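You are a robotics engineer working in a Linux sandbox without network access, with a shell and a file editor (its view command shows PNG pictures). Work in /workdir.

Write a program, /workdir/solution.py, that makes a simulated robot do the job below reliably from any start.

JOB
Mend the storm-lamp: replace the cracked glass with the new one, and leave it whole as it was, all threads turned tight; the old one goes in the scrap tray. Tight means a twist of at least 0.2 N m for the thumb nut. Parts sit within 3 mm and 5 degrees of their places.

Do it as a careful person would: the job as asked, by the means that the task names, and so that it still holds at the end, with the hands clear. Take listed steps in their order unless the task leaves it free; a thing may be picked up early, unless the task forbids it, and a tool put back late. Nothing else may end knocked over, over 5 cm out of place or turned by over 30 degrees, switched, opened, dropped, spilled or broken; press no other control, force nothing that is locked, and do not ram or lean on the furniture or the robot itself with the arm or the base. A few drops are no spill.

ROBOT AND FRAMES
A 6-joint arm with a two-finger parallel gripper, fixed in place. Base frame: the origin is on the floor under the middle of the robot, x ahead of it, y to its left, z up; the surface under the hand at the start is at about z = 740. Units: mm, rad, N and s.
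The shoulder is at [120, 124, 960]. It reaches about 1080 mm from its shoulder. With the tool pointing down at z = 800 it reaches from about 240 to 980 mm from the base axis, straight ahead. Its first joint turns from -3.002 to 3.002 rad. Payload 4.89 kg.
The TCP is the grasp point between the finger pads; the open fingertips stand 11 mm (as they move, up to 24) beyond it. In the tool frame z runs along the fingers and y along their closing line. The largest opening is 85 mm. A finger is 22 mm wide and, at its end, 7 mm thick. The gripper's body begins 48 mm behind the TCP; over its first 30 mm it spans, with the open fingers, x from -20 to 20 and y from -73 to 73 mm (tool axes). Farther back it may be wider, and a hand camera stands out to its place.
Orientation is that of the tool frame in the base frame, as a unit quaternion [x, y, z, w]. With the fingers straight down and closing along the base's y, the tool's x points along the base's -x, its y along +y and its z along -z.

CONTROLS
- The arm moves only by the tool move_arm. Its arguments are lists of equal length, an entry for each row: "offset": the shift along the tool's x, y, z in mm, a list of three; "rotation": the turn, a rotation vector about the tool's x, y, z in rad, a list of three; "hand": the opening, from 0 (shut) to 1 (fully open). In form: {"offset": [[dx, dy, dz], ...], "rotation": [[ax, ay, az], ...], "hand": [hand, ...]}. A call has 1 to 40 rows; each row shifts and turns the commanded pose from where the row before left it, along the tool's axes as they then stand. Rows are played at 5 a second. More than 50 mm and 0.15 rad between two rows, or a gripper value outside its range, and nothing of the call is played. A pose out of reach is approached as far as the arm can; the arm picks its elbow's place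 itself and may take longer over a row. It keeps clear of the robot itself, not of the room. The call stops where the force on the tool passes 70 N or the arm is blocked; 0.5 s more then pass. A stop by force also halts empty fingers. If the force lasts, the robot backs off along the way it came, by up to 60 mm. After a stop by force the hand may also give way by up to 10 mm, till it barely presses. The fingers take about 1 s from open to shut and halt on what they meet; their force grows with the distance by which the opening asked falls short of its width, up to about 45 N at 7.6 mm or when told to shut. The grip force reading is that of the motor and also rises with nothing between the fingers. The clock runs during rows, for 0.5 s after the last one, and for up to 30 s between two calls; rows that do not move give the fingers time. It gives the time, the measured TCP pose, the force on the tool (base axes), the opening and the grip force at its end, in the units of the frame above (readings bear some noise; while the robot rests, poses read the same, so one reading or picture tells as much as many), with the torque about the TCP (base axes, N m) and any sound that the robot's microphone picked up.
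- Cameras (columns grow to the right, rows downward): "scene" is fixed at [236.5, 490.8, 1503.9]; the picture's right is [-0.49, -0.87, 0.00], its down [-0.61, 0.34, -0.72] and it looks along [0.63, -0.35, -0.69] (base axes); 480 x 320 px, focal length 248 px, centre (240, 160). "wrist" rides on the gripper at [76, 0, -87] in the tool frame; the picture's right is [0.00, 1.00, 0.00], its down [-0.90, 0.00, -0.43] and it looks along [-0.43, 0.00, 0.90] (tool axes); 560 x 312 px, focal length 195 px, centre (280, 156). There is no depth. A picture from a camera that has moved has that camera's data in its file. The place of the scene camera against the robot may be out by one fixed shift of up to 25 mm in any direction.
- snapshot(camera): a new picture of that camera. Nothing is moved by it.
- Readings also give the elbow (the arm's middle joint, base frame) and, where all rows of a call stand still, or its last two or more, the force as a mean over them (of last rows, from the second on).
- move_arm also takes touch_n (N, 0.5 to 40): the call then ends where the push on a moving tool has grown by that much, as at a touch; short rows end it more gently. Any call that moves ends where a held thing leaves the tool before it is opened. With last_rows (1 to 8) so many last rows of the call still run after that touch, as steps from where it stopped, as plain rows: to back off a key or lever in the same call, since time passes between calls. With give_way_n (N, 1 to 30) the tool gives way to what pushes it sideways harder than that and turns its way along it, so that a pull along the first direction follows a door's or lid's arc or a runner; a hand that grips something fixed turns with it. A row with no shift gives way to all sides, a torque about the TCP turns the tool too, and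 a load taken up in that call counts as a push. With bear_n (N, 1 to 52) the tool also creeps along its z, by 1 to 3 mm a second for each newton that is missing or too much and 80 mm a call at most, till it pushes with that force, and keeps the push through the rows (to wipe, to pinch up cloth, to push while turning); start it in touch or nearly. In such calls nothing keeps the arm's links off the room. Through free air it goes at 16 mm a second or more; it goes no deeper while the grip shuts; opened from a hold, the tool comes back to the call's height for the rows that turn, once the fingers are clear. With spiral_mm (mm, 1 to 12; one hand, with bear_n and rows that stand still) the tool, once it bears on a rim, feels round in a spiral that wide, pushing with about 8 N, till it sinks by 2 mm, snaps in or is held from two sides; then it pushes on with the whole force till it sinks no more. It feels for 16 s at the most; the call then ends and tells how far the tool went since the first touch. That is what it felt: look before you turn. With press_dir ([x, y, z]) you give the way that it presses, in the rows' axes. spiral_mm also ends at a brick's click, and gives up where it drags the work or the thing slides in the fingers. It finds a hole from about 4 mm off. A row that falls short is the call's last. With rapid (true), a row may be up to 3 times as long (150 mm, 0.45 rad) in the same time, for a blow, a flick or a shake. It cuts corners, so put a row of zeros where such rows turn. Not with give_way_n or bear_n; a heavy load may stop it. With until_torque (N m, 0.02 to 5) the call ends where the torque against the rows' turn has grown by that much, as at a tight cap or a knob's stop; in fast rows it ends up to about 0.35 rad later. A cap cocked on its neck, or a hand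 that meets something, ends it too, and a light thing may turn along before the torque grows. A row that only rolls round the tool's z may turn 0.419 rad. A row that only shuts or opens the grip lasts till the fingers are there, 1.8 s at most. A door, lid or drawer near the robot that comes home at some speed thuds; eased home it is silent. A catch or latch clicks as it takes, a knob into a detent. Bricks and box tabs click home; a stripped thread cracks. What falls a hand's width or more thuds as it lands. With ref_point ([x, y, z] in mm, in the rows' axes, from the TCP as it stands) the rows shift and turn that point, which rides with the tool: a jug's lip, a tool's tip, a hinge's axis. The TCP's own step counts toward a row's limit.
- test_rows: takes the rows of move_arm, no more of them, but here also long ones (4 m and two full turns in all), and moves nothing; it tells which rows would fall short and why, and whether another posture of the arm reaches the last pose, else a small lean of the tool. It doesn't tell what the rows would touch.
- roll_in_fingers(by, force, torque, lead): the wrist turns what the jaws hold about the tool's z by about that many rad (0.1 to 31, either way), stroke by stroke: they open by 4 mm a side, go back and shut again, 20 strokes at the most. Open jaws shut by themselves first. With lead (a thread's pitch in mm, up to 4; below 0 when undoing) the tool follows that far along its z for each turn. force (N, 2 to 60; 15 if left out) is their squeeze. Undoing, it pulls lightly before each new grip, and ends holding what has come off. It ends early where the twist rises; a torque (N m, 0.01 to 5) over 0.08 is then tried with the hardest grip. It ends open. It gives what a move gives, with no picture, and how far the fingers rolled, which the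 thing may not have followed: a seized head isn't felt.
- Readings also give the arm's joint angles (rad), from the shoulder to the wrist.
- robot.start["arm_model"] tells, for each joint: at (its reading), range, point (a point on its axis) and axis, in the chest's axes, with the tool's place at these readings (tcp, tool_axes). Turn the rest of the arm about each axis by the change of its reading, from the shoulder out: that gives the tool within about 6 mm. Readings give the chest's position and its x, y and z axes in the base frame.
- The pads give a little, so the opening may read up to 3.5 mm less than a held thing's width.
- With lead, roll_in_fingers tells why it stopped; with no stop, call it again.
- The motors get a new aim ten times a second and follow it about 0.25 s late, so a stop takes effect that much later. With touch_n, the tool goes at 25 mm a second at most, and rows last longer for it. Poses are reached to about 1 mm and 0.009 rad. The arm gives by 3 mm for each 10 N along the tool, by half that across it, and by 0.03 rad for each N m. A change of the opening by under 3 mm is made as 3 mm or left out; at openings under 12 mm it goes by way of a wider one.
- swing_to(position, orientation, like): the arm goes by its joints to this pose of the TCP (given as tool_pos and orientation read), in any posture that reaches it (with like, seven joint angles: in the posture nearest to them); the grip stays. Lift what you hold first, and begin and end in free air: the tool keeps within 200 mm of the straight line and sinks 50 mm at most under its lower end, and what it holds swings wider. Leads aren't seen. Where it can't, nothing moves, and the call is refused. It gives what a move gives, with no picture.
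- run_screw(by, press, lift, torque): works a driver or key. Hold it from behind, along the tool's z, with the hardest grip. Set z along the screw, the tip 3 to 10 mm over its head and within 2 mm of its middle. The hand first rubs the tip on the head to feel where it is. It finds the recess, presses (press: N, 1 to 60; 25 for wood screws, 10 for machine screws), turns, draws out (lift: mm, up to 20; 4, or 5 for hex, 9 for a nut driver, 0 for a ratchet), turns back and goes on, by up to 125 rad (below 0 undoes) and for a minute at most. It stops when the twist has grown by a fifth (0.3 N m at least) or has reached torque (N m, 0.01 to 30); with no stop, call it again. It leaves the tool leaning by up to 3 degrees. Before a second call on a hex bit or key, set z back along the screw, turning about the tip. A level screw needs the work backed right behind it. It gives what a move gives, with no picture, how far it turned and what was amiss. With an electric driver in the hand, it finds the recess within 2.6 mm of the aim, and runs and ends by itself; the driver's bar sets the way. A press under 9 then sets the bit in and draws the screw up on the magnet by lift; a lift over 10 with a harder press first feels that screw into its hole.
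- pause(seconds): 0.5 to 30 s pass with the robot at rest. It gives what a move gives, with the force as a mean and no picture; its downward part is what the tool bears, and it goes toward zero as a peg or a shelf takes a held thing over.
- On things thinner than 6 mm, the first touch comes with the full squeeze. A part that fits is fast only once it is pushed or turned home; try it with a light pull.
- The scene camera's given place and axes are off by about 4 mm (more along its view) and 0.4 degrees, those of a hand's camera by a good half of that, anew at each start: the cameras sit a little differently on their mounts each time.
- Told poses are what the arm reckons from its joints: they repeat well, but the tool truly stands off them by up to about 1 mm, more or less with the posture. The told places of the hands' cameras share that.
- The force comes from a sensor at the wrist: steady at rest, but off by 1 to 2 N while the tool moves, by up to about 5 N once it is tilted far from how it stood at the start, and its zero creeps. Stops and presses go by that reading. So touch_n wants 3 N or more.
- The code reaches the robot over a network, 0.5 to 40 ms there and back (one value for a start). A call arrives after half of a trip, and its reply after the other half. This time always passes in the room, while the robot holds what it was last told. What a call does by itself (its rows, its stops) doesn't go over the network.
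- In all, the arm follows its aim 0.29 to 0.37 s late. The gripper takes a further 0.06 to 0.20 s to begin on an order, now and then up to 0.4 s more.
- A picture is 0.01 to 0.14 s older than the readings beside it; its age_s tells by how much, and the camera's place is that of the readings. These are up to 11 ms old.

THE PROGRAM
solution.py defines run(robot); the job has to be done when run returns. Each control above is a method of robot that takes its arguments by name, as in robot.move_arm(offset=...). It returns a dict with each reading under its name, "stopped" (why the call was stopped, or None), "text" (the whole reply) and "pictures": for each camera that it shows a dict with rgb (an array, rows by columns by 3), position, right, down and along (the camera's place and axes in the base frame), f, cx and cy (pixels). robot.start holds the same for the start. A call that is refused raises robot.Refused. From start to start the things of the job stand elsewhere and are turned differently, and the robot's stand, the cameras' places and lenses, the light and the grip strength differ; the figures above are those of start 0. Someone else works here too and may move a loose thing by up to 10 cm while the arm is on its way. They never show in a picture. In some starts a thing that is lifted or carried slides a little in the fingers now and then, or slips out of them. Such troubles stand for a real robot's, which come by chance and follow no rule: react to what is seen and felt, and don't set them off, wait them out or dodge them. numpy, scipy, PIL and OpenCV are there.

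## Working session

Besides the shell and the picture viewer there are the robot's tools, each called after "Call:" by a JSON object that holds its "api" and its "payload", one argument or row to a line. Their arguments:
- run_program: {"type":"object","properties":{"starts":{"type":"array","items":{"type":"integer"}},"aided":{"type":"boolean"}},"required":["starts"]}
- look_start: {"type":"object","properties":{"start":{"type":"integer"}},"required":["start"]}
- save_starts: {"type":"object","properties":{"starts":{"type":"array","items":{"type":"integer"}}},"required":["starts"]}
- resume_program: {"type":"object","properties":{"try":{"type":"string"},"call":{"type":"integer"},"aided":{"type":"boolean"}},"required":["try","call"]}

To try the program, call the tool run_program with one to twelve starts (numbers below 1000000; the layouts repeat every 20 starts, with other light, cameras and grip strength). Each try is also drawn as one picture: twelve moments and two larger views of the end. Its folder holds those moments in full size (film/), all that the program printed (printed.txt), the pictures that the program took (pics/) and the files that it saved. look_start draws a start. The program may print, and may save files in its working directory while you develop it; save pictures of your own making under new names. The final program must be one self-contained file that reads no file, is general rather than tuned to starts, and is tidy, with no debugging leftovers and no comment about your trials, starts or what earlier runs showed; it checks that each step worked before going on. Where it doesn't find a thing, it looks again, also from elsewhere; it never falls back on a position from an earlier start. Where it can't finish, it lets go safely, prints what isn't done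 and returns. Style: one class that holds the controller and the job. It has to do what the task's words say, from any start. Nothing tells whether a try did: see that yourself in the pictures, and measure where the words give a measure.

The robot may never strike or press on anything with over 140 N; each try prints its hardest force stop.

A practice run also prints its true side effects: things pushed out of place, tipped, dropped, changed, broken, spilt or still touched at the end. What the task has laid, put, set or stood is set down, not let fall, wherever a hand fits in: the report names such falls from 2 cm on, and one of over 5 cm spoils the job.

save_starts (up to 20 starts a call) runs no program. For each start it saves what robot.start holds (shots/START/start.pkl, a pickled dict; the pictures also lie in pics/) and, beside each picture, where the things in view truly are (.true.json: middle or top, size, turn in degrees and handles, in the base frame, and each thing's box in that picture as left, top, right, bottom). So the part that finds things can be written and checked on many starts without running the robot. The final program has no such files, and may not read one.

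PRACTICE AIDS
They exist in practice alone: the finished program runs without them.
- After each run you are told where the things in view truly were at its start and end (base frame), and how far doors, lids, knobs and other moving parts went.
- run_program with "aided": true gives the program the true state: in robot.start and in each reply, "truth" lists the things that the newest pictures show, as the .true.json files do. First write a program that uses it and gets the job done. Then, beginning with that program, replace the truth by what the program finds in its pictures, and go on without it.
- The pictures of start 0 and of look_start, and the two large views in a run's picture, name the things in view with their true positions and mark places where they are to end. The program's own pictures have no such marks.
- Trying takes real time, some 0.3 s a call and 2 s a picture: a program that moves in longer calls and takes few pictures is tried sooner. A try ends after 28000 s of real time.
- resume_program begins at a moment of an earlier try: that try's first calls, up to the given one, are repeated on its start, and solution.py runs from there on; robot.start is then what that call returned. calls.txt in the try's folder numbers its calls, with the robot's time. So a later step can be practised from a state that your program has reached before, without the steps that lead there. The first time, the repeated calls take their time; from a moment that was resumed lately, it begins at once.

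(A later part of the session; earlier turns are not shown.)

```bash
    def place_lamp(self, pose):
        self.base.pose = pose
        for part in self.parts:
            if part.seat is not None:
                part.pose = pose @ part.seat

    def fit_lamp(self, views, slack=STANDING, **options):
        nuts = [nut for nut in self.nuts if nut.seat is not None]
        pieces = BASE + [SimpleNamespace(**vars(part) | {"points": carried(nut.seat, part.points)})
                         for nut in nuts for part in NUT]
        lamp = SimpleNamespace(pieces=pieces, pose=self.base.pose, height=ROD_TOP)
        for reaches in ((10, 6, 4), (3, 2, 2)):
            quality = fit(lamp, views, self.known(self.base, *nuts), slack, reaches, **options)
            self.place_lamp(lamp.pose)
        return quality

    def sight_lamp(self, place):
        """Measure the lamp from opposite sides of a place on the line through its rods."""
        self.open_to(FULLY_OPEN)
        for _ in range(4):
            before = self.base.pose
            rolls = (0.8, -2.34) if roll_of(self.tool) > -0.8 else (-2.34, 0.8)
            height = 245 if any(part.lost for part in self.parts) else 215
            views = [self.look_from(tool_pose(carried(before, (place, 0, height)), roll)) for roll in rolls]
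            if self.fit_lamp(views) < 0.5:
                lamp = spot_lamp([self.overlook(before[:3, 3], 450)], TABLE)
                self.place_lamp(before if lamp is None else pose_of(lamp[:3, 3], before[:3, :3]))
            elif apart(before, self.base.pose) < 6:
                return views
        raise RuntimeError("the lamp is not clearly in sight")

    def check_lamp(self, view):
        before = self.base.pose
        there = self.fit_lamp([view], (15, 15, 0, 0, 0, 0)) > 0.45 and apart(before, self.base.pose) < 2.5
        self.place_lamp(before)
        if not there:
            raise RuntimeError("the lamp is no longer where it was")

    def find_tray(self):
        for aside in (0, 250, -250):
            if self.tray.pose is None:
                self.tray.pose = spot_tray(self.wide_views, TABLE, self.known())
            place = self.base.pose[:3, 3] + (0, aside, 0) if self.tray.pose is None else self.tray.pose[:3, 3]
            view = self.overlook(place, 400)
            self.wide_views.append(view)
            self.tray.pose = spot_tray([view], TABLE, self.known(self.tray, self.old_glass))
            if self.tray.pose is not None:
                return
        raise RuntimeError("no scrap tray in sight")

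    def in_tray(self, part):
        return bool((abs(carried(inverse(self.tray.pose), middle_of(part))) < (50, 60, 70)).all())

    def locate(self, part):
        """Look at a part that should be in view and refine its pose; tells whether it is there."""
        view, before = self.look(), part.pose
        if part.seat is not None:
            self.check_lamp(view)
        elif fit(part, [view], self.known(part), STANDING) < part.fair:
            part.pose = before
            return False
        return True

    def find_again(self, part):
        """Find a part that was lost: on the lamp, if it was lost near it, else on the table."""
        near = middle_of(part)
        if np.linalg.norm((near - self.base.pose[:3, 3])[:2]) < 130:
            last, part.pose = part.pose, None
            try:
                views = self.sight_lamp(part.home[0, 3])
            finally:
                part.pose = last
            if self.sits(part, part.home, views):
                part.seat, part.lost = part.home, False
                return self.place_lamp(self.base.pose)
        self.search(part, near)

    def search(self, part, near):
        """Look for a part around a place, then over the whole table."""
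        lamp, others, tried = self.base.pose[:3, 3], self.known(part), []
        part.pose, part.lost = pose_of((*near[:2], TABLE)), True
        for place, height in [(near, 380)] + [(lamp + (x, y, 0), 470) for x in (-120, 80) for y in (0, -300, 300)]:
            view = self.overlook(place, height)
            self.wide_views.append(view)
            found = [place for place, _, _ in patches(view, part, others, TABLE + part.height / 2)
                     if map_at(self.room, place)[0] > -40]
            for place in sorted(found, key=lambda place: np.linalg.norm(place - near))[:3]:
                if all(np.linalg.norm(place - other) > 30 for other in tried) and self.examine(part, place):
                    part.lost = False
                    return
                tried.append(place)
        part.pose = pose_of((*near[:2], TABLE))
        raise RuntimeError(f"the {part.name} is nowhere in sight")

    def examine(self, part, place):
        """Look at a place from two sides for a part; tells whether it is there."""
        others = self.known(part)
        part.pose = pose_of((*place[:2], TABLE))
        height = self.top_below(part) + part.height + 70
        views = [self.look_from(tool_pose(np.array([*place[:2], height]), roll)) for roll in (1.2, -1.2)]
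        for pair in product(*[patches(view, part, others, place[2]) for view in views]):
            point, miss = meeting_point(views, [pixel for _, pixel, _ in pair])
            if miss < 15 and -10 < point[2] - TABLE < 220 and np.linalg.norm((point - place)[:2]) < 70:
                if identify(part, views, others, point, [mask for _, _, mask in pair]) > part.fair:
                    if part.colour == "tint" and part.pose[2, 2] < 0:
                        part.pose = part.pose @ pose_of(part.height * UP, spin(x=np.pi))
                    return True
        part.pose = pose_of((*place[:2], TABLE))
        return False

    def check_grasp(self):
        """See how the held part sits in the fingers; tells whether it has slid."""
        part, view = self.held, self.look()
        others, axes, expected = self.known(part), self.tool[:3, :3], part.pose
        results = []
        for sunk, tilt in product((0, 7, 15), (0, -0.15, 0.15)):
            part.pose = shifted(turned(expected, spin(*tilt * axes[:, 1]), self.tool[:3, 3]), sunk * axes[:, 2])
            results.append((fit(part, [view], others, (10, 0.5, 10, 0.02, 0.2, 0.2), axes=axes), part.pose))
        freely, pose = max(results, key=lambda result: result[0])
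        part.pose = expected
        firmly = fit(part, [view], others, (2, 0.1, 0, 0, 0, 0.2 if part.has_arms else 0), (4, 3, 2, 2), axes)
        slid = freely > firmly + 0.15 or apart(expected, part.pose) > 2.5
        if slid:
            part.pose = pose
        self.grasp = inverse(self.tool) @ part.pose
        return slid

    def sits(self, part, seat, views):
        """Whether the views show a part on a seat of the lamp."""
        before = part.pose
        wanted = part.pose = self.base.pose @ seat
        slack = (5, 5, 5, 0, 0, 0) if part.colour == "tint" else (5, 5, 5, 0.05, 0.05, 0.1)
        quality = fit(part, views, self.known(part), slack)
        there = quality > 0.85 * part.fair and apart(wanted, part.pose) < 2.8 and lean(part.pose) < 0.08
        part.pose = before
        return there

    def confirm(self, part):
        self.place_lamp(self.base.pose)
        if not self.sits(part, part.seat, self.sight_lamp(part.home[0, 3])):
            part.seat, part.lost = None, True
            raise RuntimeError(f"the {part.name} does not sit right")

    # -------------------------------------------------------------- planning

    def clearance(self, tool, opening, ignored=None):
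        """How far the hand at a pose keeps from everything else; what it holds counts unless it is ignored."""
        points = hand_skin(round(opening))
        if self.held is not None and self.held is not ignored:
            points = np.vstack([points, carried(self.grasp, self.held.skin)])
        points = carried(tool, points)
        heights, knuckles = points[:, 2] - TABLE, wrist_of(tool[:3, 3], tool[:3, 2])[1]
        return min(heights.min() + 12, knuckles[:, 2].min() - TABLE - 75,
                   (map_at(self.room, points) + heights / 5)[heights < 300].min(initial=99),
                   *[distance_to(thing, points).min() for thing in self.known(self.held, ignored)])

    def roomiest(self, tools, opening, ignored, roll=None, hover=0):
        """Of some tool poses, one that can be reached, has room, and asks for little turning."""
        tools = [tool for tool in tools if reachable(tool) and reachable(shifted(tool, hover * UP))]
        if not tools:
            raise RuntimeError("the place is out of reach")
        roll = roll_of(self.tool) / 2 if roll is None else roll
        return max(tools, key=lambda tool: min(self.clearance(tool, opening, ignored), 16) - abs(roll_of(tool) - roll))

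    def plan_route(self, goal):
        """Corners of a short, low and clear way to a pose: up, across, perhaps round the lamp, and down."""
        start, level = self.tool, max(self.tool[2, 3], goal[2, 3])

        def raised(pose, rise):
            return within_reach(shifted(pose, (level + rise - pose[2, 3]) * UP))

        if self.room is None:
            return [start, raised(start, 0), raised(goal, 0), goal]
        routes = [[start, goal]]
        for rise in (0, 25, 55, 90, 140, 210):
            first, last = raised(start, rise), raised(goal, rise)
            middle = blended(first, last, 0.5)
            routes.append([start, first, last, goal])
            for angle in TURNS[::2]:
                place = carried(self.base.pose, spin(z=angle) @ (160, 0, middle[2, 3] - TABLE))
                routes.append([start, first, tool_pose(place, roll_of(middle), middle[:3, 2]), last, goal])
        climbing = 0 if self.held is None else 4
        routes.sort(key=lambda route: sum(apart(*leg) for leg in pairwise(route))
                    + climbing * max(pose[2, 3] for pose in route))
        opening = self.reading["opening"]
        wanted = min(20, self.clearance(start, opening) - 2, self.clearance(goal, opening) - 2)
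        for needed in (wanted, min(wanted, 10), min(wanted, 3)):
            for route in routes:
                if all(map(reachable, route[1:])) and all(
                        self.clearance(pose, opening) >= needed and (reachable(pose) or apart(pose, start) < 60)
                        for leg in pairwise(route) for pose in poses_between(*leg, 15, 0.25)):
                    return route
        raise RuntimeError("there is no clear way")

    # -------------------------------------------------------------- moving

    def take(self, reading):
        self.reading = reading
        self.tool = pose_of(reading["tool_pos"], Rotation.from_quat(reading["orientation"]).as_matrix())

    def rows(self, offsets, rotations, **options):
        """Play rows; tells whether a touch or a twist that was asked for ended them."""
        for first in range(0, len(offsets), 40):
            shifts, turns = (np.array(rows[first:first + 40], float).tolist() for rows in (offsets, rotations))
            self.take(self.robot.move_arm(offset=shifts, rotation=turns,
                                          hand=[self.opening / FULLY_OPEN] * len(shifts), **options))
            stopped, part = self.reading["stopped"], self.held
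            if part is not None and part.seat is None:
                part.pose = self.tool @ self.grasp
                if self.reading["opening"] < part.width / 2 or "left the tool" in (stopped or ""):
                    self.held, self.opening, part.lost = None, part.gape, True
                    raise RuntimeError(f"the {part.name} has slipped out of the fingers")
            if stopped and options and "asked" in stopped:
                return True
            if stopped:
                raise RuntimeError(stopped)
        return False

    def play(self, poses, **options):
        steps = [inverse(before) @ after for before, after in pairwise([self.tool] + poses)]
        return self.rows([step[:3, 3] for step in steps], [turn_between(np.eye(4), step) for step in steps], **options)

    def move(self, goal, stride):
        self.play(poses_between(self.tool, goal, stride))

    def feel(self, goal, stride, force):
        """Move towards a pose until something pushes back; tells whether anything did."""
        return self.play(poses_between(self.tool, goal, stride), touch_n=force)

    def sink(self, depth, stride, force):
        return depth > 0 and self.feel(shifted(self.tool, -depth * UP), stride, force)

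    def settle(self, goal, tolerance):
        """Close in on a pose. The joints move in small jumps, so the last bit is made up only in part."""
        for _ in range(4):
            off = np.linalg.norm((goal - self.tool)[:3, 3] * (1, 1, 0.5))
            if off < tolerance and np.linalg.norm(turn_between(self.tool, goal)) < 0.006 + 0.006 * tolerance:
                return
            aim = blended(self.tool, goal, 0.6 if off < 1 else 1.0)
            self.play(poses_between(self.tool, aim, 8) + [aim])

    def travel(self, goal):
        poses = []
        for start, end in pairwise(self.plan_route(goal)):
            if apart(start, end) > 1 or np.linalg.norm(turn_between(start, end)) > 0.01:
                poses += poses_between(start, end, 45 if self.held is None else 25) + [end]
        self.play(poses)
        self.settle(goal, 2)

    def roll(self, angle, pace, lead=0.0, **options):
        count = max(int(np.ceil(abs(angle) / pace)), 1)
        return self.rows([lead * angle / count * UP] * count, [angle / count * UP] * count, **options)

    def open_to(self, opening):
        if self.held is not None or opening != self.opening or abs(self.reading["opening"] - opening) > 3:
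            self.held, self.opening = None, opening
            self.rows([STILL], [STILL])


def run(robot):
    LampMender(robot).mend()
EOF
python - <<'EOF'
import sys,re; sys.path.insert(0,'/workdir/dev')
from ed import *
L='dev/log.py'
ed(L,"' ' * _D['depth'], *words, flush=True)","' ' * _D['depth'], *words, flush=True, file=_F)")
ed(L,"_D = {","""_F = open('log.txt', 'w'); _print = print
def print(*a, **k):
    if 'file' not in k: _print(*a, file=_F, flush=True)
    _print(*a, **k)
_D = {""")
ed(L,"'recover', 'search')","'recover', 'search', 'find_again', 'park')")
ed(L,"_wrap('sits', lambda s, a, r: '%s %s%s' % (r, _p(inverse(s.base.pose) @ a[0].pose), _true(a[0])))","_wrap('sits', lambda s, a, r: '%s %s%s' % (r, _p(inverse(s.base.pose) @ _D['last']), _true(a[0])))\n_wrap('choose_grip', lambda s, a, r: '%s %s roll %.2f in part %s' % (a[1], _p(r), roll_of(r), _p(inverse(a[0].pose) @ r)))\n_wrap('insert', lambda s, a, r: r)")
ed(L,"_D['fits'].append(round(float(q), 2));","_D['fits'].append(round(float(q), 2)); _D['last'] = thing.pose;")
ed(L,"if tol < 1 and len(seq) > 2:","if tol < 0.5 or len(seq) > 4:")
ed(L,"if odd: print('   !!', [(x, r[x]) for x in odd], r['clock'])","if odd or 'left' in (r['stopped'] or ''): print('   !!', [str(r[x])[:90] for x in odd], r['clock'], r['tool_pos'], (r['stopped'] or '')[:50], file=_F)")
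EOF
python dev/build.py log && python - <<'EOF'
import sys; sys.path.insert(0,'/workdir/dev')
from rv import *
r=Run('012_start4'); m=r.mender(30); m.room=np.full(MAP_X.shape,200.)
m.reading['opening']=85
for part,pose in [(m.nuts[0],pose_of((450,-200,758),spin(x=np.pi))),(m.nuts[0],pose_of((450,-200,753),spin(x=np.pi/2))),(m.nuts[0],pose_of((450,-200,745),spin(y=np.pi/4))),(m.new_glass,pose_of((450,-200,768),spin(y=np.pi/2))),(m.new_glass,pose_of((450,-200,768),spin(y=-np.pi/2))),(m.new_glass,pose_of((950,-200,740)))]:
    part.pose=pose; t=time.time(); g=m.choose_grip(part,None); grasp=inverse(g)@pose
    slant=np.arctan2(grasp[0,2],-grasp[2,2]); print(part.name,P(g),'pitch %.2f slant %.2f'%(np.arctan2(g[2,0],-g[2,2]),slant),P(pose_of(turn=pointing_down(0,slant))@grasp),carried(grasp,[0,0,part.pinch]),round(time.time()-t,1)); part.pose=None
EOF
```

```text
1422 lines
first nut (453.7 -200.0 767.2 h-0.0 l149.0) pitch -0.54 slant 2.60 (-3.7 0.0 9.2 h0.0 l0.0) [ 8.   0.  20.5] 0.0
first nut (450.0 -218.9 767.9 h-90.0 l153.0) pitch -0.47 slant 1.10 (-14.9 0.0 -18.9 h-90.0 l0.0) [ 1.11 -0.   16.19] 0.0
first nut (454.0 -200.0 768.6 h-0.0 l162.0) pitch 0.31 slant 1.10 (-13.8 0.0 -19.5 h-180.0 l0.0) [ 0.   0.  15.5] 0.0
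new glass (532.0 -200.0 768.0 h-0.0 l153.0) pitch -0.47 slant 1.10 (0.0 0.0 -82.0 h-180.0 l0.0) [ 0. -0. -0.] 0.0
new glass (368.0 -200.0 768.0 h180.0 l153.0) pitch -0.47 slant 1.10 (0.0 0.0 -82.0 h0.0 l0.0) [-0.  0.  0.] 0.0
new glass (950.0 -200.0 822.0 h180.0 l174.3) pitch -0.10 slant -0.10 (-0.0 0.0 -82.0 h0.0 l0.0) [0. 0. 0.] 0.0
```

Call:
{"api": "run_program", "payload": {
  "starts": [0,1,2,3,5,6,7,8,9,10],
  "aided": true
}}

```text
start 0: the program ran to its end; ended at 813 s after 455 calls; force stops 0; side effects: none; picture: runs/014_start0/film.png
truly, at the start (base frame, mm): new glass middle [668.0, -60.0, 790.0], turned -167.0 degrees; storm-lamp hood middle [650.0, 210.0, 899.0], turned -90.0 degrees; thumb nut middle [650.0, 270.0, 893.0], turned -90.0 degrees; thumb nut middle [650.0, 150.0, 893.0], turned -90.0 degrees; cracked glass middle [650.0, 210.0, 830.0], turned -90.0 degrees; scrap tray top [671.0, 494.0, 744.0], turned -60.0 degrees; leaflet middle [880.0, -124.0, 873.0], turned -99.0 degrees; storm-lamp base middle [650.0, 210.0, 818.0], turned -90.0 degrees
truly, at the end (base frame, mm): new glass middle [650.0, 210.0, 830.0], turned 155.0 degrees; storm-lamp hood middle [650.0, 210.0, 899.0], turned -89.0 degrees; thumb nut middle [649.0, 270.0, 893.0], turned -64.0 degrees; thumb nut middle [650.0, 150.0, 893.0], turned -89.0 degrees; cracked glass middle [674.0, 496.0, 794.0], turned -104.0 degrees; scrap tray top [671.0, 494.0, 744.0], turned -60.0 degrees; storm-lamp base middle [650.0, 210.0, 818.0], turned -90.0 degrees
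Setback (fit the new glass): the new glass has slid in the fingers.
The lamp is mended and the cracked glass is in the scrap tray.

start 1: the program ran to its end; ended at 739 s after 402 calls; force stops 0; side effects: none; picture: runs/014_start1/film.png
truly, at the start (base frame, mm): new glass middle [537.0, 177.0, 790.0], turned 23.0 degrees; storm-lamp hood middle [600.0, 360.0, 899.0], turned -90.0 degrees; thumb nut middle [600.0, 420.0, 893.0], turned -90.0 degrees; thumb nut middle [600.0, 300.0, 893.0], turned -90.0 degrees; cracked glass middle [600.0, 360.0, 830.0], turned -90.0 degrees; scrap tray top [552.0, 677.0, 744.0], turned -62.0 degrees; leaflet middle [839.0, 71.0, 873.0], turned -97.0 degrees
truly, at the end (base frame, mm): new glass middle [600.0, 360.0, 830.0], turned -1.0 degrees; storm-lamp hood middle [601.0, 361.0, 899.0], turned -89.0 degrees; thumb nut middle [599.0, 420.0, 893.0], turned -54.0 degrees; thumb nut middle [600.0, 300.0, 893.0], turned -107.0 degrees; cracked glass middle [553.0, 679.0, 794.0], turned -104.0 degrees; scrap tray top [552.0, 677.0, 744.0], turned -62.0 degrees; storm-lamp base middle [600.0, 360.0, 818.0], turned -89.0 degrees
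The lamp is mended and the cracked glass is in the scrap tray.

start 2: the program ran to its end; ended at 773 s after 445 calls; force stops 0; side effects: none; picture: runs/014_start2/film.png
truly, at the start (base frame, mm): new glass middle [618.0, 48.0, 790.0], turned 118.0 degrees; storm-lamp hood middle [600.0, 210.0, 899.0], turned -90.0 degrees; thumb nut middle [600.0, 270.0, 893.0], turned -90.0 degrees; thumb nut middle [600.0, 150.0, 893.0], turned -90.0 degrees; cracked glass middle [600.0, 210.0, 830.0], turned -90.0 degrees; scrap tray top [727.0, 485.0, 744.0], turned -96.0 degrees; storm-lamp base middle [600.0, 210.0, 818.0], turned -90.0 degrees
truly, at the end (base frame, mm): new glass middle [599.0, 209.0, 830.0], turned 120.0 degrees; storm-lamp hood middle [599.0, 208.0, 899.0], turned -91.0 degrees; thumb nut middle [600.0, 269.0, 893.0], turned -7.0 degrees; thumb nut middle [599.0, 149.0, 893.0], turned -121.0 degrees; cracked glass middle [730.0, 491.0, 794.0], turned -100.0 degrees; scrap tray top [727.0, 485.0, 744.0], turned -96.0 degrees; storm-lamp base middle [599.0, 209.0, 818.0], turned -91.0 degrees
The lamp is mended and the cracked glass is in the scrap tray.

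start 3: the program ran to its end; ended at 717 s after 375 calls; force stops 0; side effects: none; picture: runs/014_start3/film.png
truly, at the start (base frame, mm): new glass middle [615.0, 102.0, 790.0], turned -9.0 degrees; storm-lamp hood middle [600.0, 260.0, 899.0], turned -90.0 degrees; thumb nut middle [600.0, 320.0, 893.0], turned -90.0 degrees; thumb nut middle [600.0, 200.0, 893.0], turned -90.0 degrees; cracked glass middle [600.0, 260.0, 830.0], turned -90.0 degrees; scrap tray top [580.0, 545.0, 744.0], turned -60.0 degrees
truly, at the end (base frame, mm): new glass middle [600.0, 260.0, 830.0], turned -15.0 degrees; storm-lamp hood middle [599.0, 260.0, 899.0], turned -90.0 degrees; thumb nut middle [600.0, 320.0, 893.0], turned -37.0 degrees; thumb nut middle [600.0, 200.0, 893.0], turned -124.0 degrees; cracked glass middle [583.0, 545.0, 794.0], turned -105.0 degrees; scrap tray top [580.0, 545.0, 744.0], turned -60.0 degrees; storm-lamp base middle [600.0, 260.0, 818.0], turned -90.0 degrees
The lamp is mended and the cracked glass is in the scrap tray.

start 5: the program ran to its end; ended at 715 s after 387 calls; force stops 0; side effects: none; picture: runs/014_start5/film.png
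truly, at the start (base frame, mm): new glass middle [674.0, 154.0, 790.0], turned -174.0 degrees; storm-lamp hood middle [650.0, 360.0, 899.0], turned -90.0 degrees; thumb nut middle [650.0, 420.0, 893.0], turned -90.0 degrees; thumb nut middle [650.0, 300.0, 893.0], turned -90.0 degrees; cracked glass middle [650.0, 360.0, 830.0], turned -90.0 degrees; scrap tray top [632.0, 688.0, 744.0], turned -107.0 degrees; leaflet middle [915.0, 103.0, 873.0], turned -86.0 degrees
truly, at the end (base frame, mm): new glass middle [651.0, 361.0, 830.0], turned -148.0 degrees; storm-lamp hood middle [650.0, 360.0, 899.0], turned 90.0 degrees; thumb nut middle [650.0, 421.0, 893.0], turned -14.0 degrees; thumb nut middle [650.0, 301.0, 893.0], turned -126.0 degrees; cracked glass middle [634.0, 685.0, 794.0], turned -21.0 degrees; scrap tray top [632.0, 688.0, 744.0], turned -107.0 degrees; storm-lamp base middle [650.0, 361.0, 818.0], turned -90.0 degrees
The lamp is mended and the cracked glass is in the scrap tray.

start 6: the program ran to its end; ended at 404 s after 205 calls; force stops 0; side effects: none; picture: runs/014_start6/film.png
truly, at the start (base frame, mm): new glass middle [675.0, 223.0, 790.0], turned -95.0 degrees; storm-lamp hood middle [650.0, 410.0, 899.0], turned -90.0 degrees; thumb nut middle [650.0, 470.0, 893.0], turned -90.0 degrees; thumb nut middle [650.0, 350.0, 893.0], turned -90.0 degrees; cracked glass middle [650.0, 410.0, 830.0], turned -90.0 degrees; scrap tray top [691.0, 599.0, 744.0], turned -100.0 degrees; storm-lamp base middle [650.0, 410.0, 818.0], turned -90.0 degrees
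truly, at the end (base frame, mm): new glass middle [675.0, 223.0, 790.0], turned -95.0 degrees; storm-lamp hood middle [662.0, 433.0, 899.0], turned -115.0 degrees; thumb nut middle [688.0, 488.0, 893.0], turned -115.0 degrees; thumb nut middle [586.0, 275.0, 749.0], turned -102.0 degrees; cracked glass middle [663.0, 434.0, 830.0], turned -116.0 degrees; scrap tray top [691.0, 599.0, 744.0], turned -100.0 degrees; storm-lamp base middle [662.0, 434.0, 818.0], turned -115.0 degrees; scrap tray middle [691.0, 599.0, 755.0], turned -100.0 degrees
Setback (take off the second nut): the lamp is not clearly in sight.
Setback (take off the second nut): the fingers met something on the way to the second nut.
Setback (take off the second nut): the lamp is not clearly in sight.
Setback (take off the second nut): the lamp is not clearly in sight.
Setback (take off the second nut): the fingers met something on the way to the second nut.
Setback (take off the second nut): the lamp is not clearly in sight.
Not done: take off the second nut; take off the hood; put the cracked glass in the scrap tray; fit the new glass; fit the hood; screw the first nut tight; screw the second nut tight; check the lamp.

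start 7: the program ran to its end; ended at 793 s after 436 calls; force stops 0; side effects: none; picture: runs/014_start7/film.png
truly, at the start (base frame, mm): new glass middle [599.0, -39.0, 790.0], turned 11.0 degrees; storm-lamp hood middle [650.0, 260.0, 899.0], turned -90.0 degrees; thumb nut middle [650.0, 320.0, 893.0], turned -90.0 degrees; thumb nut middle [650.0, 200.0, 893.0], turned -90.0 degrees; cracked glass middle [650.0, 260.0, 830.0], turned -90.0 degrees; scrap tray top [561.0, 457.0, 744.0], turned -96.0 degrees
truly, at the end (base frame, mm): new glass middle [649.0, 259.0, 830.0], turned 95.0 degrees; storm-lamp hood middle [649.0, 259.0, 899.0], turned -90.0 degrees; thumb nut middle [649.0, 320.0, 893.0], turned -58.0 degrees; thumb nut middle [649.0, 200.0, 893.0], turned -142.0 degrees; cracked glass middle [566.0, 460.0, 794.0], turned -117.0 degrees; scrap tray top [561.0, 457.0, 744.0], turned -96.0 degrees; storm-lamp base middle [649.0, 260.0, 818.0], turned -90.0 degrees; scrap tray middle [561.0, 457.0, 755.0], turned -96.0 degrees
Setback (fit the new glass): the new glass has slipped out of the fingers.
Setback (fit the hood): the hood has slipped out of the fingers.
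The lamp is mended and the cracked glass is in the scrap tray.

start 8: the program ran to its end; ended at 716 s after 391 calls; force stops 0; side effects: none; picture: runs/014_start8/film.png
truly, at the start (base frame, mm): new glass middle [566.0, 240.0, 790.0], turned -139.0 degrees; storm-lamp hood middle [600.0, 410.0, 899.0], turned -90.0 degrees; thumb nut middle [600.0, 470.0, 893.0], turned -90.0 degrees; thumb nut middle [600.0, 350.0, 893.0], turned -90.0 degrees; cracked glass middle [600.0, 410.0, 830.0], turned -90.0 degrees; scrap tray top [560.0, 718.0, 744.0], turned -80.0 degrees; leaflet middle [833.0, 107.0, 873.0], turned -100.0 degrees
truly, at the end (base frame, mm): new glass middle [599.0, 410.0, 830.0], turned -156.0 degrees; storm-lamp hood middle [599.0, 410.0, 899.0], turned -91.0 degrees; thumb nut middle [600.0, 470.0, 893.0], turned -73.0 degrees; thumb nut middle [598.0, 350.0, 893.0], turned -134.0 degrees; cracked glass middle [560.0, 720.0, 794.0], turned -99.0 degrees; scrap tray top [560.0, 718.0, 744.0], turned -80.0 degrees; storm-lamp base middle [599.0, 410.0, 818.0], turned -91.0 degrees
The lamp is mended and the cracked glass is in the scrap tray.

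start 9: the program ran to its end; ended at 709 s after 399 calls; force stops 0; side effects: none; picture: runs/014_start9/film.png
truly, at the start (base frame, mm): new glass middle [591.0, 14.0, 790.0], turned -4.0 degrees; storm-lamp hood middle [650.0, 260.0, 899.0], turned -90.0 degrees; thumb nut middle [650.0, 320.0, 893.0], turned -90.0 degrees; thumb nut middle [650.0, 200.0, 893.0], turned -90.0 degrees; cracked glass middle [650.0, 260.0, 830.0], turned -90.0 degrees; scrap tray top [799.0, 495.0, 744.0], turned -123.0 degrees
truly, at the end (base frame, mm): new glass middle [650.0, 259.0, 830.0], turned -24.0 degrees; storm-lamp hood middle [650.0, 259.0, 899.0], turned -90.0 degrees; thumb nut middle [650.0, 320.0, 893.0], turned -53.0 degrees; thumb nut middle [650.0, 200.0, 893.0], turned -147.0 degrees; cracked glass middle [800.0, 496.0, 794.0], turned -122.0 degrees; scrap tray top [799.0, 495.0, 744.0], turned -123.0 degrees; storm-lamp base middle [650.0, 260.0, 818.0], turned -90.0 degrees
The lamp is mended and the cracked glass is in the scrap tray.

start 10: the program ran to its end; ended at 709 s after 381 calls; force stops 0; side effects: none; picture: runs/014_start10/film.png
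truly, at the start (base frame, mm): new glass middle [613.0, 55.0, 790.0], turned 123.0 degrees; storm-lamp hood middle [650.0, 260.0, 899.0], turned -90.0 degrees; thumb nut middle [650.0, 320.0, 893.0], turned -90.0 degrees; thumb nut middle [650.0, 200.0, 893.0], turned -90.0 degrees; cracked glass middle [650.0, 260.0, 830.0], turned -90.0 degrees; scrap tray top [795.0, 556.0, 744.0], turned -128.0 degrees
truly, at the end (base frame, mm): new glass middle [649.0, 260.0, 830.0], turned 121.0 degrees; storm-lamp hood middle [649.0, 260.0, 899.0], turned 91.0 degrees; thumb nut middle [649.0, 320.0, 893.0], turned 3.0 degrees; thumb nut middle [650.0, 200.0, 893.0], turned -127.0 degrees; cracked glass middle [799.0, 556.0, 794.0], turned -16.0 degrees; scrap tray top [795.0, 556.0, 744.0], turned -128.0 degrees; storm-lamp base middle [650.0, 260.0, 818.0], turned -90.0 degrees
The lamp is mended and the cracked glass is in the scrap tray.
```

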